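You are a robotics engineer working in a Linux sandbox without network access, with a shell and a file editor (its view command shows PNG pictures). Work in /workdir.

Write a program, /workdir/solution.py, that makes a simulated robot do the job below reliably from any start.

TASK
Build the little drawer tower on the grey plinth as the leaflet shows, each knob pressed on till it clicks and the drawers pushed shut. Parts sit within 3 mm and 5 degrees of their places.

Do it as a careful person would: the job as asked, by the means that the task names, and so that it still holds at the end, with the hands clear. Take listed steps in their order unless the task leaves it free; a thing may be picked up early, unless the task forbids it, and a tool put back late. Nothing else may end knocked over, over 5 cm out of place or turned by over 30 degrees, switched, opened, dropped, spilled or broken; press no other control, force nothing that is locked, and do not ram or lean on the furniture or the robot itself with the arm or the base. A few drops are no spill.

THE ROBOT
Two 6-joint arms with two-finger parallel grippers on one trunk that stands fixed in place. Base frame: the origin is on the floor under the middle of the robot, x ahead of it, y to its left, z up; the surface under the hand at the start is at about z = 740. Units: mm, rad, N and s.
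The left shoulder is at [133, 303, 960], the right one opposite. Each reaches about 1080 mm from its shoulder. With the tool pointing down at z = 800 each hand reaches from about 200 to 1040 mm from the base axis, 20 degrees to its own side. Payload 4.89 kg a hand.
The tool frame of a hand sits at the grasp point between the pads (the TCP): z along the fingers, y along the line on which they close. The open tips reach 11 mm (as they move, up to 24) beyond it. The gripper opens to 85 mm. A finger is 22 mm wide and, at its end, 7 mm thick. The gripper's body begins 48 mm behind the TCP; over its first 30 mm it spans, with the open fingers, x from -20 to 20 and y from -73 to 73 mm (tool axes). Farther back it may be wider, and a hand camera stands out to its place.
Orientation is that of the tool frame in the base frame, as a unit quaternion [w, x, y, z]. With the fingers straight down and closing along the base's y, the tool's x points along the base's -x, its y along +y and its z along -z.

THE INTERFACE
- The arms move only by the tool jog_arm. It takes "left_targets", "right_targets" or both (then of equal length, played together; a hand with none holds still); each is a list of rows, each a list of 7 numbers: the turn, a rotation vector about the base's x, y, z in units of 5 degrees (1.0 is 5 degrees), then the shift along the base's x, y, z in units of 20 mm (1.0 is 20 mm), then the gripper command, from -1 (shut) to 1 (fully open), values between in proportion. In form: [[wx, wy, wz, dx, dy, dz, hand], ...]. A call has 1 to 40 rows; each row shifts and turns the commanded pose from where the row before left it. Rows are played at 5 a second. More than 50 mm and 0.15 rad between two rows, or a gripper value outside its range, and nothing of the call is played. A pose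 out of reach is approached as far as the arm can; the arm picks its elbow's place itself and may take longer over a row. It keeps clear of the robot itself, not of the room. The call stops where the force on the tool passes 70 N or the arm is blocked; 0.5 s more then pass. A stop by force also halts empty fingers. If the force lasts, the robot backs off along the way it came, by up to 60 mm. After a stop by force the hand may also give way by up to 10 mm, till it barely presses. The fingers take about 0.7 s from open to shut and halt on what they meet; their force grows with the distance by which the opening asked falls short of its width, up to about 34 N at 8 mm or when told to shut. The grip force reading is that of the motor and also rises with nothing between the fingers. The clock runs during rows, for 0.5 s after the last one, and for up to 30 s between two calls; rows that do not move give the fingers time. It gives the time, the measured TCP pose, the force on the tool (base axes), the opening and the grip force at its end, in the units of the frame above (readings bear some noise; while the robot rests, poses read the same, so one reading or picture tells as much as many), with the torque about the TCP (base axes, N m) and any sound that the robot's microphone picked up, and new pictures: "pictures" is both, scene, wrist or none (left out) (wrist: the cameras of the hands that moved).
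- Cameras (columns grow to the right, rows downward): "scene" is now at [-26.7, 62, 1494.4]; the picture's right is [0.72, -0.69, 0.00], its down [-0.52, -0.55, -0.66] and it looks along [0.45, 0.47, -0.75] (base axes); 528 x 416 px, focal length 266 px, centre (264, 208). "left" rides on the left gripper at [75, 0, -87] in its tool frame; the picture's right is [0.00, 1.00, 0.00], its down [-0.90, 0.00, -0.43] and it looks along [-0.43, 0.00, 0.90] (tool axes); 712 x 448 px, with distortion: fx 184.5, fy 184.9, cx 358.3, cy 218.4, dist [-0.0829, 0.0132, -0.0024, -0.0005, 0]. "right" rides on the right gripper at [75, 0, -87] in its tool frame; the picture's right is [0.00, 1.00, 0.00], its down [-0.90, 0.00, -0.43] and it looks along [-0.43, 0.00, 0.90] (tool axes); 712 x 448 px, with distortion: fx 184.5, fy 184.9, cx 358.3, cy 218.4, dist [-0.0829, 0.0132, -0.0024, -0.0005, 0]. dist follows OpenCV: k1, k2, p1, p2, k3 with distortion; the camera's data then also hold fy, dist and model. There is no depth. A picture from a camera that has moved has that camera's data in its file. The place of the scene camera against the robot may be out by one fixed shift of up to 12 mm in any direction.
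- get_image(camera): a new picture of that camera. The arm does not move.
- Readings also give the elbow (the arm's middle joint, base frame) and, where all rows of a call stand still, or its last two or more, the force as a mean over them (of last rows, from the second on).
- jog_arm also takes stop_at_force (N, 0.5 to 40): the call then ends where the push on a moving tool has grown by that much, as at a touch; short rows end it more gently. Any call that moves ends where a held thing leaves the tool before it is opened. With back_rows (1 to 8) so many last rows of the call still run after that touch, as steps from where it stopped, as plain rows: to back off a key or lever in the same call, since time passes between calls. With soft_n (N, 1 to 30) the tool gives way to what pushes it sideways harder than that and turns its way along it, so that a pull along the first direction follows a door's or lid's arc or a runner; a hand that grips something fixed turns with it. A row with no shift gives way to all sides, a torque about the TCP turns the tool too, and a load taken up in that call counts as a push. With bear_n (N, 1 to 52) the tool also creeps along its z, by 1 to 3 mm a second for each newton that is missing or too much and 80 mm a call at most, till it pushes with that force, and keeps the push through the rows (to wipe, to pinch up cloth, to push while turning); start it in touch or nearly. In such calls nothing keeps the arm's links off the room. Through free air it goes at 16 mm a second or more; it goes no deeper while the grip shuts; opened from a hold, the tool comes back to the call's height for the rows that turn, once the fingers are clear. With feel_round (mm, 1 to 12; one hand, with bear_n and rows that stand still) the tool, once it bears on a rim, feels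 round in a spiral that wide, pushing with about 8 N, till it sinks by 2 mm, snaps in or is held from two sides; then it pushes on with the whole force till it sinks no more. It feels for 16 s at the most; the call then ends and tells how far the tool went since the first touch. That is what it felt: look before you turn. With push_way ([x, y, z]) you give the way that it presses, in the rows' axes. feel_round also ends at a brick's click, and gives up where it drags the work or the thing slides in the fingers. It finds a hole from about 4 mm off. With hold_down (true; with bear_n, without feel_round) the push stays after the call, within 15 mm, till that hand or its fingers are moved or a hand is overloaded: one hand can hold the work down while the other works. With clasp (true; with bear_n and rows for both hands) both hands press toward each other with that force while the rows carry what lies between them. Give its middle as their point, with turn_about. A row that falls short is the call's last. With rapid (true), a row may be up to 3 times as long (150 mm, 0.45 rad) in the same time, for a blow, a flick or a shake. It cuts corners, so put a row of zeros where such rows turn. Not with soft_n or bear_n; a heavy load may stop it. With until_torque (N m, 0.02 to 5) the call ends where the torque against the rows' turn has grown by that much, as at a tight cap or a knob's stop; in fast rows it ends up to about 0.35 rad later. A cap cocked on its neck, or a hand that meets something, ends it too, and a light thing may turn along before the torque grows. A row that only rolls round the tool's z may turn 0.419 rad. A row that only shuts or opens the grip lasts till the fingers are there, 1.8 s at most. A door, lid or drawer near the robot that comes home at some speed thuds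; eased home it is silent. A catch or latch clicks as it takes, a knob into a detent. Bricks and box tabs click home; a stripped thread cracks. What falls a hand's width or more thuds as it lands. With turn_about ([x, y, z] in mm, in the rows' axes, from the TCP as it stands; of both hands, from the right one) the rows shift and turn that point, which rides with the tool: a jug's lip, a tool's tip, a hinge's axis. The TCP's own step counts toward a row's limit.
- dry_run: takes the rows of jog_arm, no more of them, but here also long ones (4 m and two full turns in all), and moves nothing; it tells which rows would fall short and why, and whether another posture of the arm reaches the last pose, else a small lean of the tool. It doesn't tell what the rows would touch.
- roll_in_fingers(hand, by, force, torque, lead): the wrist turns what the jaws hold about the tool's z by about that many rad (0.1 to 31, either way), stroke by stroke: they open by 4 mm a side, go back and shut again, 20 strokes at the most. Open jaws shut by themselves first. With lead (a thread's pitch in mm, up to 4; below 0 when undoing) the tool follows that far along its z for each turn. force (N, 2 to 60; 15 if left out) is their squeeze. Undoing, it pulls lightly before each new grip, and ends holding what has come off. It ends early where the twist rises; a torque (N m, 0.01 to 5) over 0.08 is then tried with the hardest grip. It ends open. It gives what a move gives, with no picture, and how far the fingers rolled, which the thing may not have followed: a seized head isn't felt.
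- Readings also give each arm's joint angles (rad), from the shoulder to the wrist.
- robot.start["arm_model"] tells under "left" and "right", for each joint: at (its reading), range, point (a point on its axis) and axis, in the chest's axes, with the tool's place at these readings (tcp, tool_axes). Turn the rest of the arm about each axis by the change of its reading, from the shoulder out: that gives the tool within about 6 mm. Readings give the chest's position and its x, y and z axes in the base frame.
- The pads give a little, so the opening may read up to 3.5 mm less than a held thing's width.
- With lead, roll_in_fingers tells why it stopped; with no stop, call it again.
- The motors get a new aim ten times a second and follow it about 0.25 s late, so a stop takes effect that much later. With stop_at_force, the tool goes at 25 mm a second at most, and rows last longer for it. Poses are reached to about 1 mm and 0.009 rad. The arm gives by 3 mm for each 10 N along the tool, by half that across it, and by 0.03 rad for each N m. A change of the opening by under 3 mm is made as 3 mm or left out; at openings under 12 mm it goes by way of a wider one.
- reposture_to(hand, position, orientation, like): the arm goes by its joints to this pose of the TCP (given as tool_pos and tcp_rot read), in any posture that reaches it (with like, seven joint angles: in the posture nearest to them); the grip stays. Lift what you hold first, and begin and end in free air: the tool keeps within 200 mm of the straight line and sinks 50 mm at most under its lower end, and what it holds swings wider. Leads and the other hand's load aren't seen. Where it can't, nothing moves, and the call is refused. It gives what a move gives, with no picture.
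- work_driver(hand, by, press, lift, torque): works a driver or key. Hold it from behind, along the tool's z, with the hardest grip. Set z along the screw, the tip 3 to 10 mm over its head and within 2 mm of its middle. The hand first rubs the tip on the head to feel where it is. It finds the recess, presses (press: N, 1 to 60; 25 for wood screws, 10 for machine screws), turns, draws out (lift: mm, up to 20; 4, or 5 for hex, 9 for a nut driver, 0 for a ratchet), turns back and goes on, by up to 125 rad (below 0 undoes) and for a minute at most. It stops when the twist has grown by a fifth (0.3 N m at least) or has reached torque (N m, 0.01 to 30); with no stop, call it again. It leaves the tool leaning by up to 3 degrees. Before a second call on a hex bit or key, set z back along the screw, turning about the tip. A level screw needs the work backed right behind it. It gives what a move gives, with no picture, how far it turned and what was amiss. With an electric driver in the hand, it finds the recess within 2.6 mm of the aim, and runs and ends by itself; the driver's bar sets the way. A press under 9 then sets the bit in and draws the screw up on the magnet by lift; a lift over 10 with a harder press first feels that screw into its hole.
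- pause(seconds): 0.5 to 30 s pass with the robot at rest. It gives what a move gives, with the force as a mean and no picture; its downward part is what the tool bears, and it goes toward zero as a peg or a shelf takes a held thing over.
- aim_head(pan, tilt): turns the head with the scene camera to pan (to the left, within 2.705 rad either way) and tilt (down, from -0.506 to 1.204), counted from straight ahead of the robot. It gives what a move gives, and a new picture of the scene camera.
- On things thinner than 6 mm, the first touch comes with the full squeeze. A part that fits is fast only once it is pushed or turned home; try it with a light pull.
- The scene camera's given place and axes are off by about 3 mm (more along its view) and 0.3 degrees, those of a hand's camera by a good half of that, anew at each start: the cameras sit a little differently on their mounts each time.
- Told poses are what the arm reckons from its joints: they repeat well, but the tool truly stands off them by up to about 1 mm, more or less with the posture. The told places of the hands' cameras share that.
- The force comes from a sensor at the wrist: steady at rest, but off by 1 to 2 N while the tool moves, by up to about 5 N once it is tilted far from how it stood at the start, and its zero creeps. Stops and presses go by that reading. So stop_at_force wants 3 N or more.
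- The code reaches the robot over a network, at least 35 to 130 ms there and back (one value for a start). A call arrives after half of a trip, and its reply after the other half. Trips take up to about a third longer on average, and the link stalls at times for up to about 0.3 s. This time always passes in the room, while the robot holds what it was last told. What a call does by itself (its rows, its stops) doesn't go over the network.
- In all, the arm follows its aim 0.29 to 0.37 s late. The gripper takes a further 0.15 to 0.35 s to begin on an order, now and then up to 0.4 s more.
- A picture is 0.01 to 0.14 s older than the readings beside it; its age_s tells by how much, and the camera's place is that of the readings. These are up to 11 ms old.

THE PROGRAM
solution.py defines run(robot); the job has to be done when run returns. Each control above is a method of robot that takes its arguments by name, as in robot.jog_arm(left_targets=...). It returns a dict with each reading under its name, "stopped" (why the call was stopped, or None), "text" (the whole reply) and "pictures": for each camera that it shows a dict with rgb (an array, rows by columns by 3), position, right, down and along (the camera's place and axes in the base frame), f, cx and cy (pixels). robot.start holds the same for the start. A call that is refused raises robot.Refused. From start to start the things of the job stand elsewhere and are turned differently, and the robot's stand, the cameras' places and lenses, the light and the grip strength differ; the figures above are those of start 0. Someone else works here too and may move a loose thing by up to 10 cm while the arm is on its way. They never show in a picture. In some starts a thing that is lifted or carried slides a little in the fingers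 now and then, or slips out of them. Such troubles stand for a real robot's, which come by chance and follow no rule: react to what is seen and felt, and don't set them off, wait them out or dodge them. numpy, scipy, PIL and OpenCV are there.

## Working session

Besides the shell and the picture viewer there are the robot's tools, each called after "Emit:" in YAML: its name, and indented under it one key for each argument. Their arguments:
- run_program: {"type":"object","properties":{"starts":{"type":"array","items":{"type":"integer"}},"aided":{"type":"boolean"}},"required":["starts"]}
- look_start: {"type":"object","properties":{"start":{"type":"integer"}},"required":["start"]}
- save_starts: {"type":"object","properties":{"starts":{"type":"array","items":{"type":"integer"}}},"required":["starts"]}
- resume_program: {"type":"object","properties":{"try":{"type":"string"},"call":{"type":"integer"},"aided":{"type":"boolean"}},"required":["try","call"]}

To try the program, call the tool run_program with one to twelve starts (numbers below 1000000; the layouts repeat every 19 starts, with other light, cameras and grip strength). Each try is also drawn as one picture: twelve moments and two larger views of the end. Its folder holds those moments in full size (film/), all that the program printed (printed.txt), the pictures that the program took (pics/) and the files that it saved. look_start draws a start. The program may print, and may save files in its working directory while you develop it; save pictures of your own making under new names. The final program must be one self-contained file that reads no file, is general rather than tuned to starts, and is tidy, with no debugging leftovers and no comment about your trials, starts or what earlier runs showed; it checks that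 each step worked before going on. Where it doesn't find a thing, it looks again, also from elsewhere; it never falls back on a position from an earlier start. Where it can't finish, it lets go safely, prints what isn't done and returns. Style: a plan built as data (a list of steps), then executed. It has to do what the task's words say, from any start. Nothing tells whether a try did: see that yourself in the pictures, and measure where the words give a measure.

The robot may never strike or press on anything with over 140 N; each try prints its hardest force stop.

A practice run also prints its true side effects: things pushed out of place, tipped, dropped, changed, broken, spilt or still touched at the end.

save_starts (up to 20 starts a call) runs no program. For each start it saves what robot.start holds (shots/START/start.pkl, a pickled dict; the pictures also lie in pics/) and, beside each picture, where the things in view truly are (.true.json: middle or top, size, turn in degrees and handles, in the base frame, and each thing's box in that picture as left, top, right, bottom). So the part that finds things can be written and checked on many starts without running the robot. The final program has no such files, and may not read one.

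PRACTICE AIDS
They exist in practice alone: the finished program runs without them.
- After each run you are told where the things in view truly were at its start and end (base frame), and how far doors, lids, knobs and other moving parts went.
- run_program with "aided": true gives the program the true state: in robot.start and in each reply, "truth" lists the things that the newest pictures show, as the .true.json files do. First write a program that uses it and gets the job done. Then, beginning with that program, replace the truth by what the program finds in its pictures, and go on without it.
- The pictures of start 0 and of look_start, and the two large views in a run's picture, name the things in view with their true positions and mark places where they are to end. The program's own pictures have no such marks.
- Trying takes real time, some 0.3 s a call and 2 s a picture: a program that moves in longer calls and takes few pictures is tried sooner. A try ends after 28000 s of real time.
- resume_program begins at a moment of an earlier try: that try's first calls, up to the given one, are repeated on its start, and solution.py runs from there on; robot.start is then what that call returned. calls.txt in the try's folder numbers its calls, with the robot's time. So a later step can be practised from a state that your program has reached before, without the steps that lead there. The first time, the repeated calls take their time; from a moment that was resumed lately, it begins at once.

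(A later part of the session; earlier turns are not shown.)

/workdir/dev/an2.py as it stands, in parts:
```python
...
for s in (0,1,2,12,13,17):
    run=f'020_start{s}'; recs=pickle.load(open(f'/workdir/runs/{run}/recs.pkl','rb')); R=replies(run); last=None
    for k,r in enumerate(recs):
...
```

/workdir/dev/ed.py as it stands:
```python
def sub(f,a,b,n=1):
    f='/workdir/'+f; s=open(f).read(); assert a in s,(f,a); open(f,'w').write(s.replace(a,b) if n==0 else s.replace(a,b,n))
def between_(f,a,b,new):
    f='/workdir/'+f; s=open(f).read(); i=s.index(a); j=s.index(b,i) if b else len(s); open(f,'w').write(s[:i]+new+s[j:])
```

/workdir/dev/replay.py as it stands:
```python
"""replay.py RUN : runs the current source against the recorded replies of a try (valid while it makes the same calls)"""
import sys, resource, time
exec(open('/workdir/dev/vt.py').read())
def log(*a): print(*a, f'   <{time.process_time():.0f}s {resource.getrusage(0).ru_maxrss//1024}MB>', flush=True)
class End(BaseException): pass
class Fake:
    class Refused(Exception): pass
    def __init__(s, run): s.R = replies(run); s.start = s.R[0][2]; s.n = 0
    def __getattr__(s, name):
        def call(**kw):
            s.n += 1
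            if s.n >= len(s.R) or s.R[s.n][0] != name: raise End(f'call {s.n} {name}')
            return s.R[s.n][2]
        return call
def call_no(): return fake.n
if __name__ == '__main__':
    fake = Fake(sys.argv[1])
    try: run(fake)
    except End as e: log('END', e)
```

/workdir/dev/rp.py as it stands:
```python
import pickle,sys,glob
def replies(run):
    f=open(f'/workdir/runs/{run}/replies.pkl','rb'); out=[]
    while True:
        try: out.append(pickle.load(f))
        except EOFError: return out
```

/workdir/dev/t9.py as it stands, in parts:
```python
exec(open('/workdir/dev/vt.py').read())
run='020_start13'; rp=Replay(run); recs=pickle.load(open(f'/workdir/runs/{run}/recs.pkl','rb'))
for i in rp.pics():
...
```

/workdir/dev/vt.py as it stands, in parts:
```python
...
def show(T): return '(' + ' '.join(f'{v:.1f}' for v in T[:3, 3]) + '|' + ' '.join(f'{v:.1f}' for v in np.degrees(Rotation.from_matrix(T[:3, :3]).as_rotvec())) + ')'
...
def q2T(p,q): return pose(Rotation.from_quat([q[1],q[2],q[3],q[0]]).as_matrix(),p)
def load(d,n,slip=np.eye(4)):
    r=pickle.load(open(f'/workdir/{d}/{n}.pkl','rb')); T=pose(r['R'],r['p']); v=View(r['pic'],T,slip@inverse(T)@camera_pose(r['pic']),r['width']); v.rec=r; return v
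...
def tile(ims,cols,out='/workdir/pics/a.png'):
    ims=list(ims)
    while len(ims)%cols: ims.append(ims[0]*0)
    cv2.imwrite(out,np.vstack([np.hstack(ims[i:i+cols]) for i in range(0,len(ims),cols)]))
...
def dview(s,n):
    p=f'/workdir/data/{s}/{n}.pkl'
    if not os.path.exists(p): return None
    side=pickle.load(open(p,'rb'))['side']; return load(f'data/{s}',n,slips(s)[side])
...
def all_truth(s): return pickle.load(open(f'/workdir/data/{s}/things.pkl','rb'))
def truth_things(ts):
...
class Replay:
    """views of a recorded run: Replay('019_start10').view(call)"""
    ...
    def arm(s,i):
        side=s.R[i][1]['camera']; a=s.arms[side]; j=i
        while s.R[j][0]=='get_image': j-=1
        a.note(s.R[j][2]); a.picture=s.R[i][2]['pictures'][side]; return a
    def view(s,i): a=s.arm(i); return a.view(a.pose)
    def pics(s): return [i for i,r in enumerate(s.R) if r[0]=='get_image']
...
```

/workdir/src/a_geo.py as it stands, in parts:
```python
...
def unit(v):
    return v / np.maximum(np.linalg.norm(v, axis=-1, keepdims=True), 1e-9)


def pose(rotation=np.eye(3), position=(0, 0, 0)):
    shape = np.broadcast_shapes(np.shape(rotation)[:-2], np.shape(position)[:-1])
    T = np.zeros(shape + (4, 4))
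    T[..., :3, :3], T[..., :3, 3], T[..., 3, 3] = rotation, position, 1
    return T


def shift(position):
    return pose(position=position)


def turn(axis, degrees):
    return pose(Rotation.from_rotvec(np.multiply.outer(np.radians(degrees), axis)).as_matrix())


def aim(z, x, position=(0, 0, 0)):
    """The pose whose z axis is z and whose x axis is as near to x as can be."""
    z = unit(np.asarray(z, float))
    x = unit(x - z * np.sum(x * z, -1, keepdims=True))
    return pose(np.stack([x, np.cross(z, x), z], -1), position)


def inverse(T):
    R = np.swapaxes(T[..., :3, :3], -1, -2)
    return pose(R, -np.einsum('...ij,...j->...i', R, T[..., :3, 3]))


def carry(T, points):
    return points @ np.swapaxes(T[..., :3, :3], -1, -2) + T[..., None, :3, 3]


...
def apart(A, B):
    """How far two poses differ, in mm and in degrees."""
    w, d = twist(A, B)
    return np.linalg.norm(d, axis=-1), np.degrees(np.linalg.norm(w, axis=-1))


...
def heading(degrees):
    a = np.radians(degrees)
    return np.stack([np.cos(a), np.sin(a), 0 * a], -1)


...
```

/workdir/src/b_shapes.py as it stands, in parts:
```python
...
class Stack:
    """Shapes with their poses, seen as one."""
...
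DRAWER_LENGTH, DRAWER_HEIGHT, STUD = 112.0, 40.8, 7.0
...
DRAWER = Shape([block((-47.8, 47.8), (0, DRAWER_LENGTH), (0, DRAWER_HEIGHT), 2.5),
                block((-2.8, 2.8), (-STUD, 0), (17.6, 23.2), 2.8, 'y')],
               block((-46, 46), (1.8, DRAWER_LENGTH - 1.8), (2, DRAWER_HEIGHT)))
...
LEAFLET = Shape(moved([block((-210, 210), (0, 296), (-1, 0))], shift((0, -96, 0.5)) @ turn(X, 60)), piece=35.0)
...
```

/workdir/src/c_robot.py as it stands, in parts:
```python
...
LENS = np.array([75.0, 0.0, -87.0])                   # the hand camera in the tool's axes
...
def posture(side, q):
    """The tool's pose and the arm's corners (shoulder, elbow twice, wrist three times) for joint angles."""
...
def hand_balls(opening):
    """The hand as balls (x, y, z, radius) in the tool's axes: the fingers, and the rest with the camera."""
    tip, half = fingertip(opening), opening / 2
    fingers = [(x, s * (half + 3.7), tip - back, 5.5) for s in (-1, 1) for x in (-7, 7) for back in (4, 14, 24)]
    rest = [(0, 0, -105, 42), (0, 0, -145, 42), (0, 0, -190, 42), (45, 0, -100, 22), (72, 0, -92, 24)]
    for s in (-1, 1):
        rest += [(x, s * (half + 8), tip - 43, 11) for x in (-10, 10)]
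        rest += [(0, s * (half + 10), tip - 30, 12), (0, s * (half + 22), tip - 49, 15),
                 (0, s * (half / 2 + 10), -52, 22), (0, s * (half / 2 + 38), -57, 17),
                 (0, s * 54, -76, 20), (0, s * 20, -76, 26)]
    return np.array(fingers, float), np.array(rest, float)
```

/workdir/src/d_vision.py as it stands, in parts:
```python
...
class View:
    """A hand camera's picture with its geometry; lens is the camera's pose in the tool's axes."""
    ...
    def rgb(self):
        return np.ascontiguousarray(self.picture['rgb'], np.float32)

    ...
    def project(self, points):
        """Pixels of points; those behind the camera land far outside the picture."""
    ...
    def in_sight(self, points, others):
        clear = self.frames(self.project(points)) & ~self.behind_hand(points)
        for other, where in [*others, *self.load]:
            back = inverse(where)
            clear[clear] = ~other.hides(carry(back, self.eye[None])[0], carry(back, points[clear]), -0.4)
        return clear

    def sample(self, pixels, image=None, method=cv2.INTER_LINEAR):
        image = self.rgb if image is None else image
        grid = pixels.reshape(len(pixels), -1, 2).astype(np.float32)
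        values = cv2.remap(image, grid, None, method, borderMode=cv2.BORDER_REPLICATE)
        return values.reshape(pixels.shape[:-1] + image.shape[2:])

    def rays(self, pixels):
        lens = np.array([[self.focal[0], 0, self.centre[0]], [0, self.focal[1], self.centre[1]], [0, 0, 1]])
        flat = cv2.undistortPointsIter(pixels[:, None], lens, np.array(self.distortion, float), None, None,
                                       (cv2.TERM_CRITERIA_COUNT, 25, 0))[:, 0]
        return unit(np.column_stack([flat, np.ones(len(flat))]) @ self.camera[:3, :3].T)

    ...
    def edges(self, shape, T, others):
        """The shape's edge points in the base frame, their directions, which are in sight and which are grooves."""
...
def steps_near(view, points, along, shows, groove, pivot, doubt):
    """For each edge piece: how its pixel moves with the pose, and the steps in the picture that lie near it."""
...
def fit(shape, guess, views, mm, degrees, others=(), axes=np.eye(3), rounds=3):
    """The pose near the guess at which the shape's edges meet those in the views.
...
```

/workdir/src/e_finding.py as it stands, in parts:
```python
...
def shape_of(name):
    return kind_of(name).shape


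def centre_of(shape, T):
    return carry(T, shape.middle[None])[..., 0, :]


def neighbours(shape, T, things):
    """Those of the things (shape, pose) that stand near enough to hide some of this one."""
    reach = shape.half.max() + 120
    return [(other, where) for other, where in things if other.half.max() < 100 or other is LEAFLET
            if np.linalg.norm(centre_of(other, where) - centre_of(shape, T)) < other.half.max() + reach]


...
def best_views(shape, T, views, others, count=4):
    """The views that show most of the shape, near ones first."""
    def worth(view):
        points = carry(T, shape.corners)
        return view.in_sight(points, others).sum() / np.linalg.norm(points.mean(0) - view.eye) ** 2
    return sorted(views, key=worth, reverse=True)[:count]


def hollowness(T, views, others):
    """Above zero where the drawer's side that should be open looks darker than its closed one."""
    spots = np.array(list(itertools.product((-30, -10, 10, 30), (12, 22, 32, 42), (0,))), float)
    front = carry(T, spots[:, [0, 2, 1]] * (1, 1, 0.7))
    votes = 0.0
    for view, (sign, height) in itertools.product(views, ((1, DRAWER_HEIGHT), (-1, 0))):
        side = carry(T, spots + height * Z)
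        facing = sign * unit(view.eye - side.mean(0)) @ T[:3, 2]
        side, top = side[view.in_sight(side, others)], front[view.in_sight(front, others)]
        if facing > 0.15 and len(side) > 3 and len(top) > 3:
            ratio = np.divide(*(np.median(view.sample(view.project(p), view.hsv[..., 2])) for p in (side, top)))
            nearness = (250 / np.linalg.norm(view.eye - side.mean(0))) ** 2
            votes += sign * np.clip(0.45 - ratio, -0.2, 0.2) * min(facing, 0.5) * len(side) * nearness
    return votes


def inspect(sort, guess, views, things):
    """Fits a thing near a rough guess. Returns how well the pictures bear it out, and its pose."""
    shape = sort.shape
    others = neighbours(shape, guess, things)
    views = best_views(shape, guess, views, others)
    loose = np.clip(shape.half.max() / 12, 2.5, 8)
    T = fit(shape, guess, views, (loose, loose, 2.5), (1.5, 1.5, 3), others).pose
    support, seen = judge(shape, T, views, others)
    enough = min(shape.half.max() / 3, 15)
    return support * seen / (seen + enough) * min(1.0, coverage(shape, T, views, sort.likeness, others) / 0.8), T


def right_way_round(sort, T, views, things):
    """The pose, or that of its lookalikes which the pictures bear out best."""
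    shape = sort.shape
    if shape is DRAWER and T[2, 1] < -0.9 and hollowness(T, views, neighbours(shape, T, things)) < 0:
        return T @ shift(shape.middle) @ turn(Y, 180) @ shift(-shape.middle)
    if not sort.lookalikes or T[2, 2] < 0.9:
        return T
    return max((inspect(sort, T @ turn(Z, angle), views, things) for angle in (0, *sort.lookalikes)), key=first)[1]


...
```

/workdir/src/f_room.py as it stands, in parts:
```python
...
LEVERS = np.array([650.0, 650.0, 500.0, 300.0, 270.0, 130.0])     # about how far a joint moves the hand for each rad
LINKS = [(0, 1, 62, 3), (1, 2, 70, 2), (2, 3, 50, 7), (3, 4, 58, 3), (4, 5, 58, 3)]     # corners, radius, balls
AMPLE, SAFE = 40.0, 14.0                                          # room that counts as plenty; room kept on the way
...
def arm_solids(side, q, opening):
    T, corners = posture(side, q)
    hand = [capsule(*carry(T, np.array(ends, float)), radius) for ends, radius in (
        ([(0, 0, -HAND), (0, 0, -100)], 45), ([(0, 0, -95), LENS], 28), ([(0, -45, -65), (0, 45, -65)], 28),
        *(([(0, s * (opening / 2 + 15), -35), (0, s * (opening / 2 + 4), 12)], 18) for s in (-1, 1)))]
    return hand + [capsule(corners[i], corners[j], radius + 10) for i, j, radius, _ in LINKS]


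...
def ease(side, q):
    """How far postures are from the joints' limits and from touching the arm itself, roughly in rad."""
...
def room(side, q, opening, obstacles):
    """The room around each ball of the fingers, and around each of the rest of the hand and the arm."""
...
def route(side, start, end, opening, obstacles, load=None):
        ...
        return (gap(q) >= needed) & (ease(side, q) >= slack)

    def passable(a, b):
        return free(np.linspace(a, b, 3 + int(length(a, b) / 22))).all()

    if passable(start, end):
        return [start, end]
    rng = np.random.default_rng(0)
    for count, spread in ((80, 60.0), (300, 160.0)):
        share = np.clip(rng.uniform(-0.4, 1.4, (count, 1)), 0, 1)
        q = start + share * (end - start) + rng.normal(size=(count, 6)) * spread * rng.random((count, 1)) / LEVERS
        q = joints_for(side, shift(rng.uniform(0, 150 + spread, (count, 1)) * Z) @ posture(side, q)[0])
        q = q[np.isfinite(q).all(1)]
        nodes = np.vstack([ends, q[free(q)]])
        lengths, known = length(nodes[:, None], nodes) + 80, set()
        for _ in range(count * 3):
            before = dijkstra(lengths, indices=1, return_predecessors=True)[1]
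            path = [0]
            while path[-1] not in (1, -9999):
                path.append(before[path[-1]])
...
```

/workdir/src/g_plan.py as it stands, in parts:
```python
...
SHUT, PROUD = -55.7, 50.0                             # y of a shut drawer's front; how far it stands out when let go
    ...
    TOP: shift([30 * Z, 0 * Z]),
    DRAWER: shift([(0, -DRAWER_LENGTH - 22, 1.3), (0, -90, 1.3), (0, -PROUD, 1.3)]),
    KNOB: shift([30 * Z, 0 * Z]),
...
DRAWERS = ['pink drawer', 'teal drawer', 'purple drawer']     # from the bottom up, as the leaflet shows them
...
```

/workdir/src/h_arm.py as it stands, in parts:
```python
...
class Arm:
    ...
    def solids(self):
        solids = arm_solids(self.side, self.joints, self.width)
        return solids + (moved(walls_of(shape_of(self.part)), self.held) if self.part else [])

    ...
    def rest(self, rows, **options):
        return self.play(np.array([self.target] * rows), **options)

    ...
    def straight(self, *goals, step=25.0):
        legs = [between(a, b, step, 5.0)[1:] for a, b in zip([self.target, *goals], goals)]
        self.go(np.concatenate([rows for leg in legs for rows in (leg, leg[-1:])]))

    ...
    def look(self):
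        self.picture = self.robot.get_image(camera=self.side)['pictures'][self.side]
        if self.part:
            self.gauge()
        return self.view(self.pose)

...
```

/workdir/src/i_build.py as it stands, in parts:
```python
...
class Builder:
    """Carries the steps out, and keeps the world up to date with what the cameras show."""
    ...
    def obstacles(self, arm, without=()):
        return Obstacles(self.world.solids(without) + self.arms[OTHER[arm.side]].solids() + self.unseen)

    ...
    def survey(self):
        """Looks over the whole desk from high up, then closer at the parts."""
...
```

View /workdir/pics/a.png

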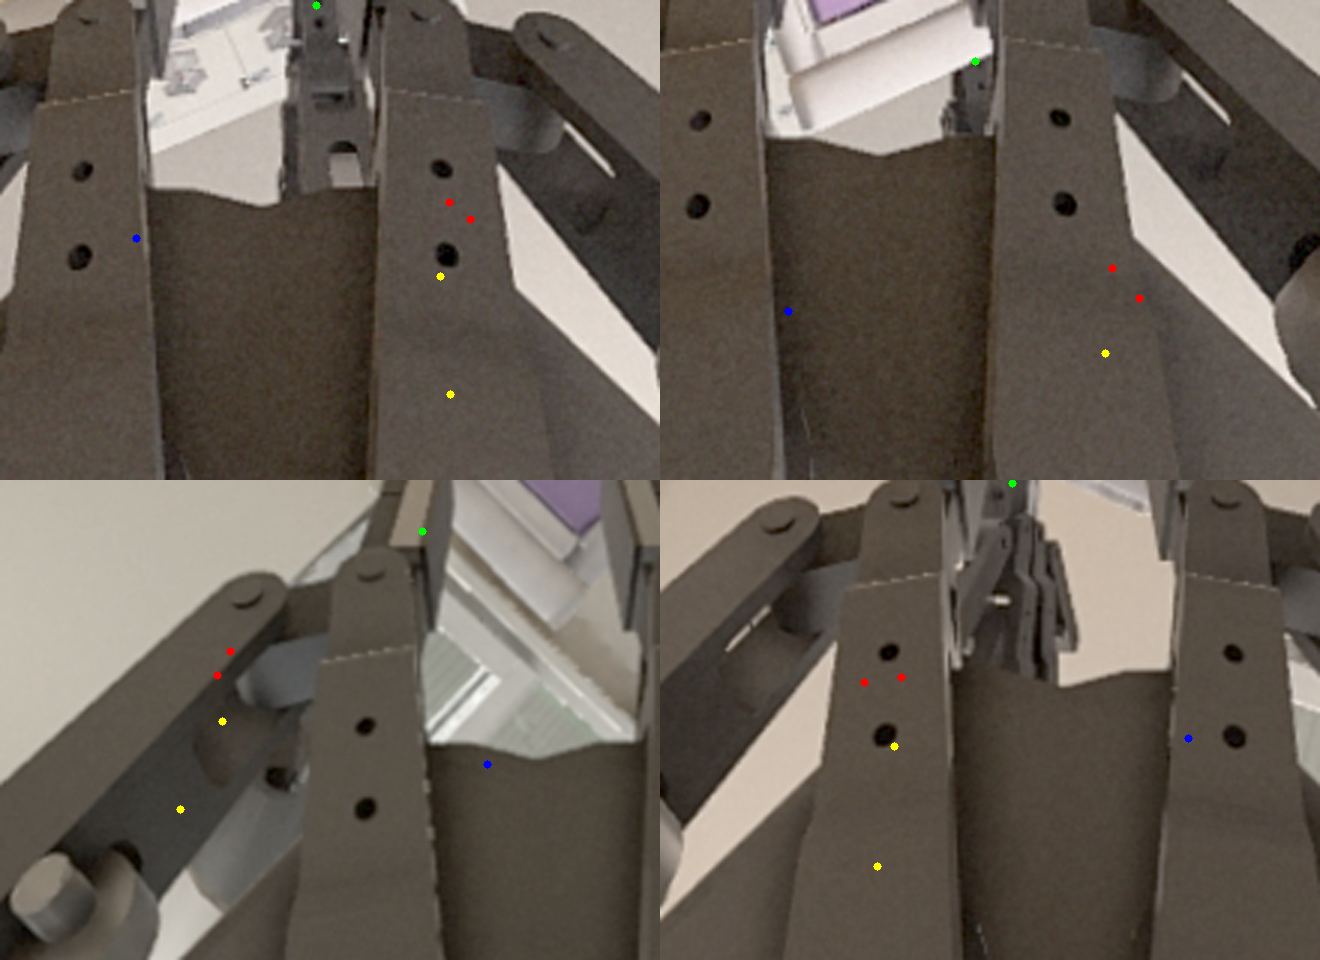

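```bash
cd /workdir; cat dev/mkx.py; cat > dev/x1.py <<'EOF'
def run(robot):
    b = Builder(robot); L, R = b.arms['left'], b.arms['right']
    for arm in (L, R): arm.straight(shift((1150 - arm.target[2, 3]) * Z) @ arm.target)
    R.straight(aim(-Z, -X, (560, -250, 1150)))
    P = np.array([560., 230., 1130.])
    L.opening = 24.
    L.straight(aim(-Z, -X, P))
    for z in (-90,):
        goal = aim(unit(np.array([0, 1., -0.45])), Z, P + (0, -190, 90)) @ shift(-LENS * (1, 1, 0) * 0.6)
        b.unseen = []
        R.straight(goal)
        for yaw in (0, 45, 90, -45, -90):
            L.straight(shift(P) @ turn(Z, yaw) @ aim(-Z, -X))
            R.rest(2); R.look()
EOF
python dev/mkx.py dev/x1.py
```

```text
import glob,sys
src=''.join(open(f).read() for f in sorted(glob.glob('/workdir/src/*.py')))
src+=open(sys.argv[1]).read()+open('/workdir/dev/dbg.py').read()
open('/workdir/solution.py','w').write(src); compile(src,'s','exec')
```

Emit:
run_program:
  starts: [13]
  aided: true

```text
start 13: the program ran to its end; ended at 38 s after 20 calls; force stops 0; side effects: none; picture: runs/021_start13/film.png
truly, at the start (base frame, mm): grey plinth middle [814.0, 69.0, 748.0], turned 62.0 degrees; tower frame middle [890.0, 267.0, 770.0], turned -134.0 degrees; little pink drawer middle [654.0, -15.0, 803.0], turned -132.0 degrees; tower frame middle [997.0, 375.0, 770.0], turned -134.0 degrees; little teal drawer middle [803.0, -139.0, 799.0], turned 35.0 degrees; tower frame middle [999.0, 160.0, 770.0], turned -134.0 degrees; little purple drawer middle [590.0, 42.0, 803.0], turned -132.0 degrees; tower top middle [1105.0, 269.0, 757.0], turned -134.0 degrees; drawer knob middle [531.0, -46.0, 752.0], turned 48.0 degrees; drawer knob middle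 [517.0, -156.0, 748.0], turned 88.0 degrees; drawer knob middle [567.0, -201.0, 748.0], turned -92.0 degrees; drawer tray middle [627.0, -45.0, 745.0], turned -132.0 degrees; leaflet middle [1087.0, -244.0, 873.0], turned -139.0 degrees
truly, at the end (base frame, mm): grey plinth middle [814.0, 69.0, 748.0], turned 62.0 degrees; tower frame middle [890.0, 267.0, 770.0], turned -134.0 degrees; little pink drawer middle [654.0, -15.0, 803.0], turned -132.0 degrees; tower frame middle [997.0, 375.0, 770.0], turned -134.0 degrees; little teal drawer middle [803.0, -139.0, 799.0], turned 35.0 degrees; tower frame middle [999.0, 160.0, 770.0], turned -134.0 degrees; little purple drawer middle [590.0, 42.0, 803.0], turned -132.0 degrees; tower top middle [1105.0, 269.0, 757.0], turned -134.0 degrees; drawer knob middle [531.0, -46.0, 752.0], turned 48.0 degrees; drawer knob middle [517.0, -156.0, 748.0], turned 88.0 degrees; drawer knob middle [567.0, -201.0, 748.0], turned -92.0 degrees; drawer tray middle [627.0, -45.0, 745.0], turned -132.0 degrees
```

```bash
cd /workdir; cat > dev/t10.py <<'EOF'
exec(open('/workdir/dev/vt.py').read())
rp=Replay('021_start13'); ims=[]
for i in rp.pics():
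    v=rp.view(i); d=rp.R[i-1][2]; T=q2T(d['left_tool_pos'],d['left_tcp_rot'])
    px=v.project(carry(T,np.array([[0,0,-100.]])))[0]; cc=np.clip(px,[110,130],[600,318]).astype(int)
    im=cv2.resize((255*(v.rgb[cc[1]-130:cc[1]+130,cc[0]-110:cc[0]+110,::-1]/255)**0.7).astype(np.uint8),None,fx=2,fy=2,interpolation=cv2.INTER_CUBIC)
    for b in hand_balls(24.)[1]:
        P=carry(T,b[None,:3]); u=(v.project(P)[0]-cc+[110,130])*2; r=2*185*b[3]/np.linalg.norm(P-v.eye)
        cv2.circle(im,tuple(u.astype(int)),int(r),(0,255,0),1)
    u=(v.project(carry(T,np.array([[-52,12,-82.]])))[0]-cc+[110,130])*2; cv2.circle(im,tuple(u.astype(int)),4,(0,0,255),-1)
    ims.append(im)
tile(ims,3)
EOF
python dev/t10.py
```

```text
(no output)
```

View /workdir/pics/a.png

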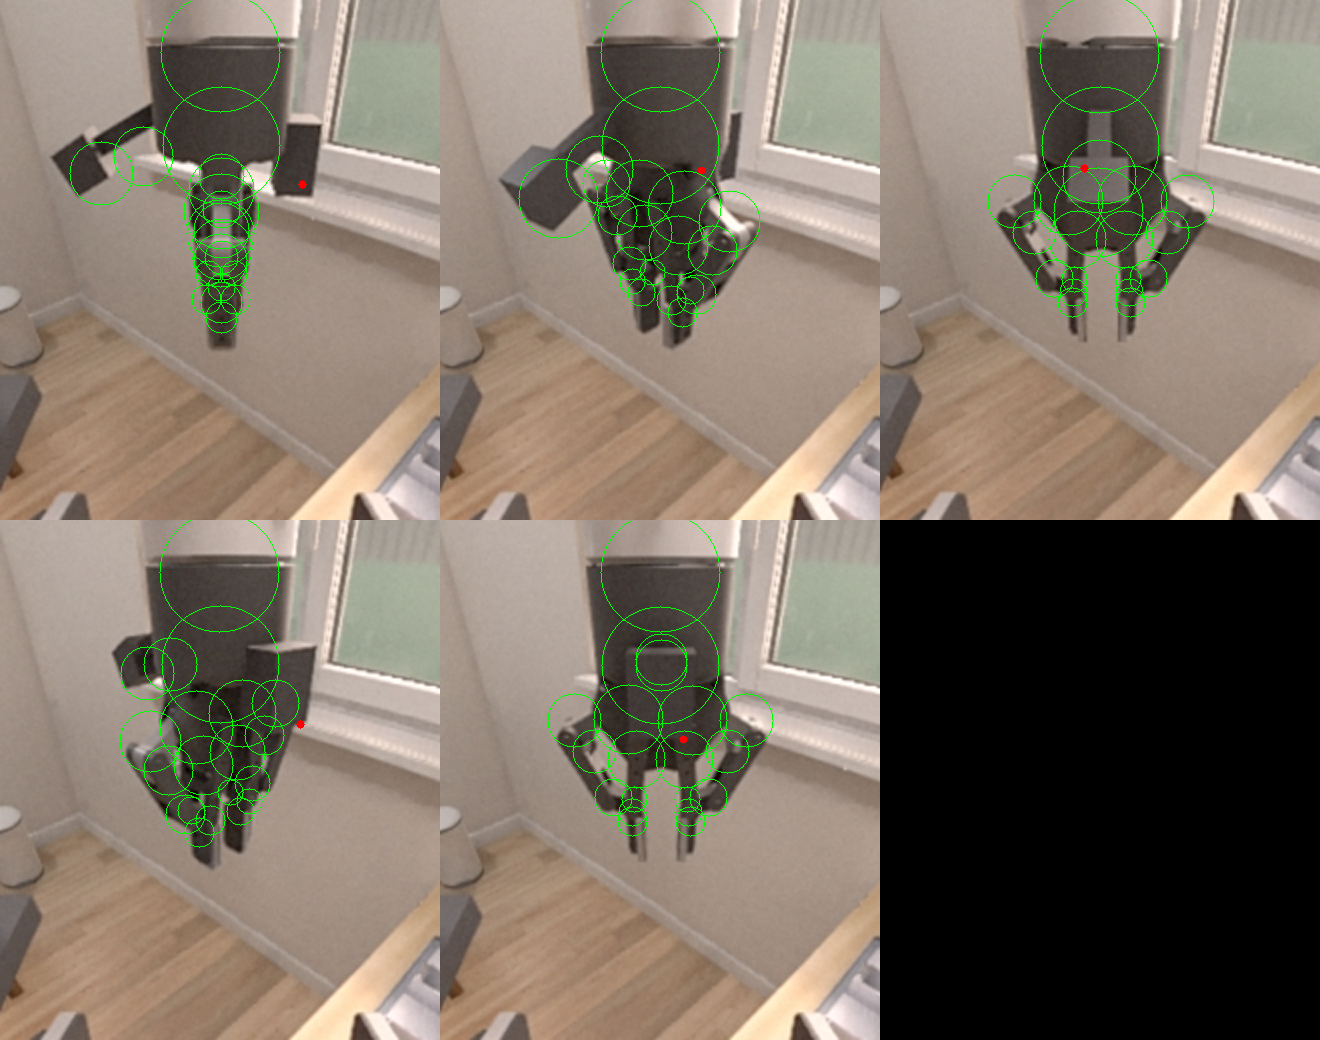

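```bash
cd /workdir; cat > dev/t10.py <<'EOF'
exec(open('/workdir/dev/vt.py').read())
rp=Replay('021_start13'); V=[]
for i in rp.pics():
    v=rp.view(i); d=rp.R[i-1][2]; V.append((v,q2T(d['left_tool_pos'],d['left_tcp_rot'])))
def px(k,u,w):
    v,T=V[k]; p=v.project(carry(T,np.array([[0,0,-100.]])))[0]; cc=np.clip(p,[110,130],[600,318]).astype(int)
    return (np.array([u%440,w%520])+0.5)/2-0.5+cc-[110,130]
def on_plane(k,u,w,axis,val):
    v,T=V[k]; r=v.rays(px(k,u,w)[None])[0]@T[:3,:3]; e=carry(inverse(T),v.eye[None])[0]
    return (e+r*(val-e[axis])/r[axis]).round(1)
for k in (0,2,4): print('eye',carry(inverse(V[k][1]),V[k][0].eye[None]))
s=np.sign(carry(inverse(V[0][1]),V[0][0].eye[None])[0,1])
for n,(u,w) in dict(top_out=(322,122),bot_out=(313,195),bot_in=(275,195),top_in=(288,122)).items(): print('box',n,on_plane(0,u,w,1,s*17))
for n,(u,w) in dict(l=(627,652),r=(697,652)).items(): print('box w',n,on_plane(4,u,w,0,-58))
for n,(u,w) in dict(a=(52,157),b=(80,197),c=(108,175),d=(88,128)).items(): print('cam',n,on_plane(0,u,w,1,s*15))
for n,(u,w) in dict(l=(1067,160),r=(1130,160),lb=(1070,203)).items(): print('cam w',n,on_plane(2,u,w,0,92))
for n,(u,w) in dict(l=(148,50),r=(293,50),lb=(157,150),rb=(284,150),lt=(143,10)).items(): print('body',n,on_plane(0,u,w,1,s*8))
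print(on_plane(0,220,165,1,s*43),on_plane(0,220,45,1,s*43))
EOF
python dev/t10.py
```

```text
eye [[  -1.45 -256.05 -151.46]]
eye [[ 256.23   -3.52 -150.89]]
eye [[-256.64    1.84 -150.7 ]]
box top_out [ -51.9  -17.  -119.4]
box bot_out [-52.8 -17.  -84.7]
box bot_in [-30.8 -17.  -84.3]
box top_in [ -34.3  -17.  -119. ]
box w l [ -58.   -14.3 -120.5]
box w r [ -58.    16.  -120.5]
cam a [  93.7  -15.  -104.5]
cam b [ 83.3 -15.  -83.7]
cam c [ 64.3 -15.  -94.7]
cam d [  70.3  -15.  -117. ]
cam w l [  92.    11.5 -117.1]
cam w r [  92.   -12.1 -117.1]
cam w lb [  92.    11.3 -102.2]
body l [  35.5   -8.  -146.8]
body r [ -34.7   -8.  -146.8]
body lb [  36.    -8.  -104.8]
body rb [ -34.8   -8.  -104.9]
body lt [  36.    -8.  -160.6]
[   0.6  -43.  -104.9] [   0.3  -43.  -148.7]
```

```bash
cd /workdir; cat > dev/an3.py <<'EOF'
exec(open('/workdir/dev/vt.py').read())
for s in (0,1,2,12,13,17):
    run=f'020_start{s}'; recs=pickle.load(open(f'/workdir/runs/{run}/recs.pkl','rb')); R=replies(run)
    for k,r in enumerate(recs):
        if r['text'].startswith('   pushed'):
            c=[x for x in recs[k:k+6] if x['text'].startswith('   check')][0]; name=' '.join(c['text'].split()[1:3]); tw=[x for x in recs[k:k+6] if x['text'].startswith('   tower')][0]
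            def depth(call):
                tr=R[call][2]['truth']; t=[t for t in tr if name in t['name']]
                fr=[t for t in tr if t['name']=='tower frame' or 'top' in t['name'] or 'plinth' in t['name']]
                return (np.array(t[0]['centre'])-np.mean([f['centre'] for f in fr],0))@c['tower'][:3,1] if t else np.nan
            last=[i for i in range(len(R)) if R[i][0]=='get_image'][-1]
            print(s,r['text'][3:14],'tower',tw['text'].split('change')[1].split('|')[0],c['text'][9:].split('[')[0],'true',round(depth(c['call']),1),'end',round(depth(last),1))
EOF
python dev/an3.py
```

```text
0 pushed 0.7  tower  (-0.5 2.1 -0.3 teal drawer 0.74 25 (0.9 -1.8 1.0|-0.7 0.0 -0.1)  true -3.3 end -3.8
0 pushed 1.1  tower  (0.2 3.1 1.1 pink drawer 0.77 30 (0.6 -0.8 0.8|-0.2 0.2 0.5)  true -3.8 end -4.1
0 pushed 2.1  tower  (-0.3 -0.6 -0.1 purple drawer 0.70 27 (-0.4 -1.2 1.0|-0.3 0.1 -0.0)  true -2.8 end -3.3
1 pushed 1.9  tower  (-1.4 2.2 -1.1 teal drawer 0.73 37 (-0.5 -1.2 -0.1|0.0 0.0 -0.3)  true 110.5 end 2.9
1 pushed 1.9  tower  (0.1 1.1 0.6 pink drawer 0.81 33 (0.8 -1.1 0.0|-0.0 -0.1 0.3)  true -183.6 end 3.7
1 pushed 1.6  tower  (0.7 -0.9 0.1 purple drawer 0.86 26 (0.3 -1.4 1.1|-0.2 -0.0 -0.0)  true 110.1 end 2.5
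2 pushed 2.1  tower  (0.1 0.5 0.1 teal drawer 0.74 32 (0.0 -2.1 0.6|-0.5 0.1 -0.1)  true -3.4 end -3.0
2 pushed 3.7  tower  (-0.4 -1.3 0.3 purple drawer 0.78 36 (-0.2 -2.5 0.8|-0.6 0.0 0.1)  true -3.2 end -3.2
12 pushed 3.8  tower  (0.2 1.1 0.7 teal drawer 0.74 33 (-0.4 -0.2 0.4|0.0 0.1 0.0)  true -3.0 end -3.3
12 pushed 2.1  tower  (-0.3 1.7 -0.2 pink drawer 0.73 32 (-0.6 -0.4 0.2|-0.0 -0.0 -0.1)  true -3.9 end -4.2
12 pushed 0.8  tower  (0.4 0.1 0.0 purple drawer 0.78 35 (-0.1 -0.9 0.6|0.1 0.1 -0.1)  true -3.2 end -3.4
13 pushed 1.1  tower  (-0.8 2.3 0.0 pink drawer 0.67 34 (-0.5 -0.5 0.4|0.1 0.2 -0.1)  true -3.7 end -4.4
13 pushed 1.6  tower  (-0.1 0.2 -0.5 purple drawer 0.75 34 (1.0 -2.1 0.8|-0.5 0.1 -0.1)  true -2.9 end -3.7
13 pushed 1.6  tower  (0.9 1.8 0.4 teal drawer 0.58 26 (-0.3 -0.8 -0.7|0.2 -0.2 -0.1)  true -3.3 end -3.6
17 pushed 1.9  tower  (-1.4 2.2 -1.1 teal drawer 0.73 37 (-0.5 -1.2 -0.1|0.0 0.0 -0.3)  true -3.6 end -3.7
17 pushed 1.9  tower  (0.1 1.1 0.6 pink drawer 0.81 33 (0.8 -1.1 0.0|-0.0 -0.1 0.3)  true -3.0 end -3.9
17 pushed 1.6  tower  (0.7 -0.9 0.1 purple drawer 0.86 26 (0.3 -1.4 1.1|-0.2 -0.0 -0.0)  true -3.0 end -3.1
```

```bash
cd /workdir; cat > dev/t11.py <<'EOF'
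import sys
exec(open('/workdir/dev/replay.py').read().split("if __name__")[0])
def log(*a): pass
fake=Fake('020_start7'); b=Builder(fake)
try: b.survey()
except Setback as e: print(e)
arm=b.arms['right']; ob=b.obstacles(arm); q=np.array([arm.joints,b.world.parked['right']])
print(q, ease('right',q), np.hstack(room('right',q,arm.width,ob)).min(1), show(arm.pose), show(posture('right',q[1])[0]), show(b.arms['left'].pose))
print(np.hstack(room('right',q,arm.width,ob)).round())
qq=np.linspace(*q,12); print(np.hstack(room('right',qq,arm.width,ob)).min(1), ease('right',qq))
print([ (s.pose[:3,3].round(),s.half.round()) for s in b.world.bounds])
EOF
python dev/t11.py
```

```text
no free way for the right hand
[[ 0.53  1.04  0.62  1.78  1.64 -2.62]
 [-1.56 -0.27  1.81  1.54  1.57 -0.34]] [0.38 0.28] [24.69 40.  ] (767.4 124.7 913.1|179.3 0.4 12.8) (196.8 -795.9 1140.0|103.2 147.4 0.0) (196.7 796.2 1139.4|103.2 -147.2 0.4)
[[25. 35. 40. 27. 37. 40. 25. 35. 40. 27. 37. 40. 40. 40. 40. 40. 40. 40. 40. 40. 40. 40. 40. 40. 40. 40. 40. 40. 40. 40. 40. 40. 40. 40. 40. 40. 40. 40. 40. 40. 40.
  40. 40. 40. 40. 40. 40. 40. 40. 40. 40.]
 [40. 40. 40. 40. 40. 40. 40. 40. 40. 40. 40. 40. 40. 40. 40. 40. 40. 40. 40. 40. 40. 40. 40. 40. 40. 40. 40. 40. 40. 40. 40. 40. 40. 40. 40. 40. 40. 40. 40. 40. 40.
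  40. 40. 40. 40. 40. 40. 40. 40. 40. 40.]]
[  24.69   40.     25.15  -74.28 -133.45 -179.48 -197.56 -178.85 -129.19  -79.55  -19.16   40.  ] [0.38 0.53 0.64 0.75 0.76 0.68 0.61 0.57 0.56 0.51 0.4  0.28]
[(array([700., 150., 370.]), array([1300., 1650.,  370.])), (array([ -60.,    0., 1175.]), array([130., 130., 475.])), (array([1498., 1406.,  428.]), array([ 945., 3000.,  428.])), (array([1562., 1466., 1500.]), array([ 858., 3000., 1500.])), (array([ 1308., -1394.,   428.]), array([1088., 3000.,  428.])), (array([ 1310., -1396.,  1500.]), array([1085., 3000., 1500.]))]
```

```bash
cd /workdir/dev; python - <<'EOF'
from ed import *
sub('src/c_robot.py','''    rest = [(0, 0, -105, 42), (0, 0, -145, 42), (0, 0, -190, 42), (45, 0, -100, 22), (72, 0, -92, 24)]
    for s in (-1, 1):
''','''    rest = [(0, 0, -108, 41), (0, 0, -148, 41), (0, 0, -190, 42), (48, 0, -115, 16), (78, 0, -100, 22)]
    for s in (-1, 1):
        rest += [(-41, s * 6, z, 18) for z in (-94, -110)]
''')
sub('src/f_room.py',"([(0, 0, -95), LENS], 28)","([(-40, 0, -100), (78, 0, -100)], 30)")
sub('src/f_room.py','''    for count, spread in ((80, 60.0), (300, 160.0)):
        share = np.clip(rng.uniform(-0.4, 1.4, (count, 1)), 0, 1)
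        q = start + share * (end - start) + rng.normal(size=(count, 6)) * spread * rng.random((count, 1)) / LEVERS
''','''    for count, spread in ((80, 60.0), (400, 160.0)):
        share = np.clip(rng.uniform(-0.4, 1.4, (count, 1)), 0, 1)
        q = start + share * (end - start) + rng.normal(size=(count, 6)) * spread * rng.random((count, 1)) / LEVERS
        q[::4, 1:5] += rng.random((count // 4, 1)) * (TUCKED - q[::4, 1:5])
''')
sub('src/f_room.py','''LINKS = [''','''TUCKED = np.array([-0.25, 1.8, 1.55, 1.57])                       # the middle joints of an arm that is drawn in
LINKS = [''')
between_('src/e_finding.py','def hollowness','def inspect','''def hollowness(T, views, others):
    """Above zero where the pictures show a drawer's inner corners as they would be at this pose."""
    votes = 0.0
    for view in views:
        facing = unit(view.eye - centre_of(DRAWER, T)) @ T[:3, 2]
        points, along, shows, inner = view.edges(DRAWER, T, others)
        if facing > 0.12 and inner.any():
            _, places, strength, weight = steps_near(view, points[inner], along[inner], shows[inner], True, T[:3, 3],
                                                     np.zeros((6, 6)))
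            votes += min(facing, 0.4) * (np.max(strength * np.exp(-0.5 * (places / 1.2) ** 2), -1) - 0.48) @ weight
    return votes


''')
sub('src/e_finding.py','''    if shape is DRAWER and T[2, 1] < -0.9 and hollowness(T, views, neighbours(shape, T, things)) < 0:
        return T @ shift(shape.middle) @ turn(Y, 180) @ shift(-shape.middle)
''','''    if shape is DRAWER:
        flipped = T @ shift(shape.middle) @ turn(Y, 180) @ shift(-shape.middle)
        return max(T, flipped, key=lambda each: hollowness(each, views, neighbours(shape, T, things)))
''')
sub('src/g_plan.py',"shift([(0, -DRAWER_LENGTH - 22, 1.3), (0, -90, 1.3), (0, -PROUD, 1.3)])","shift([(0, -distance, 1.8) for distance in (DRAWER_LENGTH + 22, 90, PROUD)])")
EOF
cd /workdir; cat > dev/t12.py <<'EOF'
exec(open('/workdir/dev/vt.py').read())
rng=np.random.default_rng(1); rows=[]
for s in (0,12,13,17):
    run=f'020_start{s}'; recs=pickle.load(open(f'/workdir/runs/{run}/recs.pkl','rb')); rp=Replay(run)
    ks=[k for k,r in enumerate(recs) if r['text'].startswith('   tower')]
    for k in ks[int(sys.argv[1])::4]:
        r=recs[k]; i=r['call']; a=rp.arm(i); st=r['arms'][a.side]; v=View(a.picture,a.pose,a.lens,a.width)
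        if st['part']: v.load=[(shape_of(st['part']),a.pose@inverse(st['grip']))]
        tower=recs[k+1]['tower']; built={n:T for n,T in r['built'].items() if not(n in DRAWERS and T[1,3]<-60)}
        shape=Stack([(shape_of(n),T) for n,T in built.items()]); others=neighbours(shape,tower,[(shape_of(n),T) for n,T in r['loose'].items()])
        out=[]
        for d in (0,6,12,25,50,90):
            G=shift(d*heading(rng.uniform(0,360)))@tower@turn(Z,rng.normal()*d/6)
            f=[fit(shape,G,[v],(m,m,.8),(.15,.15,m*.6),others,rounds=n) for m,n in((2.5,3),(9,4))]
            out.append(' '.join(f'{x.support:.2f}'+('*' if sum(apart(x.pose,tower))<2.5 else ' ') for x in f))
        print(s,len(built),' | '.join(out),flush=True)
EOF
export OMP_NUM_THREADS=1 OPENBLAS_NUM_THREADS=1; time python dev/t12.py 0
```

```text
0 1 0.78* 0.78* | 0.78* 0.78* | 0.42  0.78* | 0.27  0.31  | 0.10  0.28  | 0.00  0.00 
0 3 0.76* 0.76* | 0.76* 0.76* | 0.42  0.76* | 0.17  0.30  | 0.20  0.22  | 0.10  0.13 
0 5 0.64* 0.64* | 0.64* 0.63* | 0.63* 0.64* | 0.24  0.64* | 0.23  0.29  | 0.17  0.14 
0 6 0.59* 0.56  | 0.59* 0.56  | 0.47  0.59* | 0.37  0.51  | 0.28  0.46  | 0.23  0.26 
0 8 0.52* 0.52* | 0.52* 0.52* | 0.49* 0.41* | 0.21  0.50* | 0.20  0.21  | 0.11  0.12 
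0 9 0.47* 0.47* | 0.47* 0.46* | 0.39  0.45* | 0.24  0.44* | 0.24  0.26  | 0.28  0.27 
0 10 0.62* 0.62* | 0.61* 0.61* | 0.61* 0.61* | 0.37  0.62* | 0.29  0.34  | 0.35  0.36 
12 1 0.69* 0.70* | 0.69* 0.69* | 0.20  0.69* | 0.35  0.35  | 0.25  0.27  | 0.08  0.09 
12 3 0.49* 0.51* | 0.51* 0.50* | 0.19  0.43  | 0.39  0.42  | 0.05  0.06  | 0.09  0.11 
12 5 0.69* 0.69* | 0.69* 0.69* | 0.56  0.69* | 0.34  0.69* | 0.44  0.43  | 0.13  0.30 
12 6 0.62* 0.62* | 0.62* 0.62* | 0.45  0.58* | 0.33  0.47  | 0.22  0.29  | 0.15  0.15 
12 7 0.61* 0.61* | 0.61* 0.61* | 0.46  0.61* | 0.20  0.61* | 0.12  0.20  | 0.19  0.24 
12 8 0.60* 0.60* | 0.60* 0.60* | 0.34  0.60* | 0.35  0.31  | 0.19  0.24  | 0.12  0.15 
12 9 0.66* 0.67* | 0.66* 0.66* | 0.63  0.66* | 0.46  0.66* | 0.24  0.35  | 0.14  0.21 
12 10 0.70* 0.70* | 0.70* 0.70* | 0.54  0.70* | 0.28  0.70* | 0.25  0.27  | 0.18  0.23 
13 1 0.81* 0.81* | 0.81* 0.81* | 0.44  0.79* | 0.11  0.80* | 0.09  0.43  | 0.19  0.33 
13 3 0.63* 0.64* | 0.64* 0.64* | 0.36  0.64* | 0.17  0.23  | 0.17  0.18  | 0.14  0.22 
13 5 0.67* 0.67* | 0.67* 0.67* | 0.51  0.67* | 0.22  0.67* | 0.27  0.42  | 0.24  0.29 
13 6 0.46* 0.47* | 0.46* 0.47* | 0.46  0.46  | 0.22  0.47* | 0.18  0.26  | 0.13  0.15 
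13 8 0.62* 0.61* | 0.62* 0.61* | 0.61* 0.54* | 0.31  0.62* | 0.24  0.31  | 0.19  0.18 
13 9 0.60* 0.59* | 0.59* 0.60* | 0.47  0.59* | 0.41  0.44  | 0.29  0.32  | 0.29  0.28 
13 10 0.74* 0.74* | 0.75* 0.74* | 0.74* 0.74* | 0.44  0.74* | 0.33  0.73* | 0.22  0.22 
17 1 0.84* 0.84* | 0.84* 0.84* | 0.73* 0.84* | 0.06  0.84* | 0.10  0.14  | 0.09  0.10 
17 3 0.67* 0.67* | 0.67* 0.45  | 0.39  0.44  | 0.23  0.66* | 0.24  0.36  | 0.07  0.16 
17 5 0.66* 0.66* | 0.66* 0.66* | 0.65* 0.66* | 0.32  0.65* | 0.18  0.45  | 0.19  0.30 
17 6 0.56* 0.55* | 0.55* 0.55* | 0.51  0.56* | 0.40  0.51  | 0.45  0.48  | 0.33  0.34 
17 7 0.62* 0.61* | 0.61* 0.62* | 0.45  0.62* | 0.24  0.62* | 0.14  0.22  | 0.10  0.18 
17 8 0.49* 0.50* | 0.51* 0.49* | 0.33  0.49* | 0.36  0.49* | 0.32  0.31  | 0.25  0.26 
17 9 0.69* 0.69* | 0.69* 0.69* | 0.52  0.69* | 0.43  0.69* | 0.31  0.46  | 0.16  0.16 Traceback (most recent call last):
  File "/workdir/dev/t12.py", line 7, in <module>
    r=recs[k]; i=r['call']; a=rp.arm(i); st=r['arms'][a.side]; v=View(a.picture,a.pose,a.lens,a.width)
                              ~~~~~~^^^
  File "<string>", line 95, in arm
KeyError: 'camera'

real	0m42.135s
user	0m41.747s
sys	0m0.327s
```

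```bash
cd /workdir; cat > dev/t13.py <<'EOF'
exec(open('/workdir/dev/vt.py').read())
ims=[]
for s in range(19):
    views=[v for v in (dview(s,n) for n in 's0 s1 s2 s3 s4 c0 c1 c2 c3'.split()) if v]
    tt=truth_things(all_truth(s))
    if 'leaflet' not in tt: print(s,'no leaflet'); continue
    T=fit(LEAFLET,tt['leaflet'],best_views(LEAFLET,tt['leaflet'],views,[]),10,3).pose@LEAFLET.solids[0].pose
    u,w=np.meshgrid(np.linspace(-30,210,260),np.linspace(20,-148,180)); P=carry(T,np.dstack([u,w,0*u+.5]))
    def worth(v):
        p=P[::20,::20].reshape(-1,3); return v.in_sight(p,[]).mean()**4*max(unit(v.eye-p.mean(0))@T[:3,2],0)/np.linalg.norm(v.eye-p.mean(0))**2
    v=max(views,key=worth); im=v.sample(v.project(P),method=cv2.INTER_CUBIC).clip(0,255)
    hsv=cv2.cvtColor(im/255,cv2.COLOR_RGB2HSV); im=im/np.percentile(im.reshape(-1,3),85,axis=0)*235; g=im.mean(-1,keepdims=True); im=(g+2.2*(im-g)).clip(0,255)
    im=np.ascontiguousarray(im[...,::-1].astype(np.uint8)); cv2.putText(im,str(s),(5,22),0,.7,(0,0,255),2); ims.append(im)
tile(ims,5)
EOF
python dev/t13.py
```

```text
(no output)
```

View /workdir/pics/a.png

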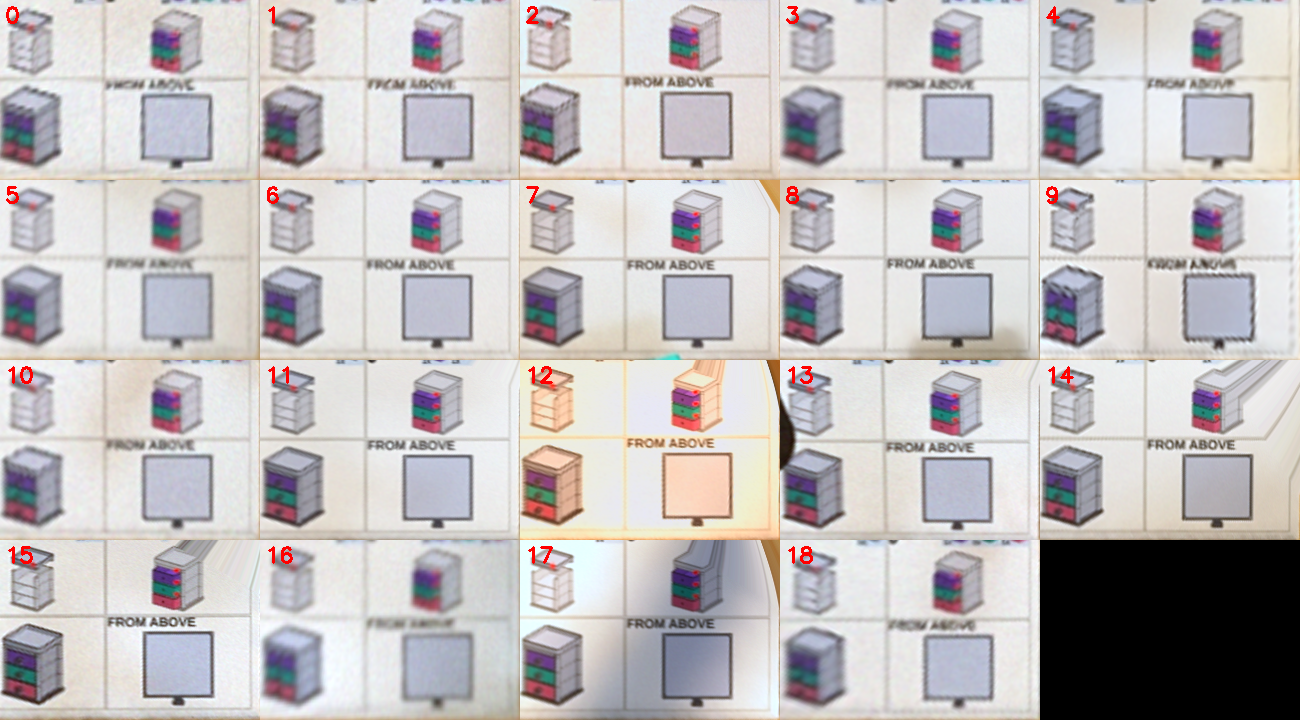

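```bash
cd /workdir; python - <<'EOF'
import cv2,numpy as np
ims=[]
for s in (13,0,12,17):
    im=cv2.imread(f'runs/020_start{s}/film.png')[600:,:640]
    m=(im[...,0]>200)&(im[...,2]>200)&(im[...,1]<80); ys,xs=np.nonzero(m)
    if len(xs)==0: print(s,'none'); continue
    cx,cy=int(xs.mean()),int(ys.mean())
    ims.append(cv2.resize(im[cy-50:cy+50,cx-55:cx+55],None,fx=5,fy=5,interpolation=cv2.INTER_CUBIC))
while len(ims)<4: ims.append(ims[0]*0)
cv2.imwrite('pics/a.png',np.vstack([np.hstack(ims[:2]),np.hstack(ims[2:])]))
EOF
ls shots/13 shots/13/pics; python -c "
import json;d=json.load(open('/workdir/shots/13/pics/000_scene.true.json'));print(str(d)[:1500])"
```

```text
shots/13:
pics
start.pkl

shots/13/pics:
000_left.json
000_left.png
000_left.true.json
000_right.json
000_right.png
000_right.true.json
000_scene.json
000_scene.png
000_scene.true.json
{'time_s': 0.0, 'things': [{'name': 'grey plinth', 'centre': [814.0, 69.0, 748.0], 'size': [128.0, 122.0, 17.0], 'yaw': 62.0, 'tilt': 0, 'foot_top_z': [740.0, 757.0], 'box': [266, 216, 306, 245]}, {'name': 'tower frame', 'centre': [890.0, 267.0, 770.0], 'size': [126.0, 118.0, 53.0], 'yaw': -134.0, 'tilt': 0, 'foot_top_z': [744.0, 797.0], 'box': [227, 194, 263, 226]}, {'name': 'little pink drawer', 'centre': [654.0, -15.0, 803.0], 'size': [96.0, 41.0, 119.0], 'yaw': -132.0, 'tilt': 0, 'foot_top_z': [744.0, 863.0], 'box': [292, 231, 320, 272]}, {'name': 'tower frame', 'centre': [997.0, 375.0, 770.0], 'size': [126.0, 118.0, 53.0], 'yaw': -134.0, 'tilt': 0, 'foot_top_z': [744.0, 797.0], 'box': [212, 180, 245, 208]}, {'name': 'little teal drawer', 'centre': [803.0, -139.0, 799.0], 'size': [96.0, 41.0, 119.0], 'yaw': 35.0, 'tilt': 0, 'foot_top_z': [740.0, 859.0], 'box': [325, 210, 352, 248]}, {'name': 'tower frame', 'centre': [999.0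, 160.0, 770.0], 'size': [126.0, 118.0, 53.0], 'yaw': -134.0, 'tilt': 0, 'foot_top_z': [744.0, 797.0], 'box': [255, 184, 289, 213]}, {'name': 'little purple drawer', 'centre': [590.0, 42.0, 803.0], 'size': [96.0, 41.0, 119.0], 'yaw': -132.0, 'tilt': 0, 'foot_top_z': [744.0, 863.0], 'box': [274, 242, 302, 285]}, {'name': 'tower top', 'centre': [1105.0, 269.0, 757.0], 'size': [128.0, 122.0, 27.0], 'yaw': -134.0, 'tilt': 0, 'foot_top_z': [744.0, 771.0], 'box': [238, 175, 270, 197]}, {'name': 'drawer knob', 'centre': [531.0, -46.0, 752.0], 'size': [21.0, 21.
```

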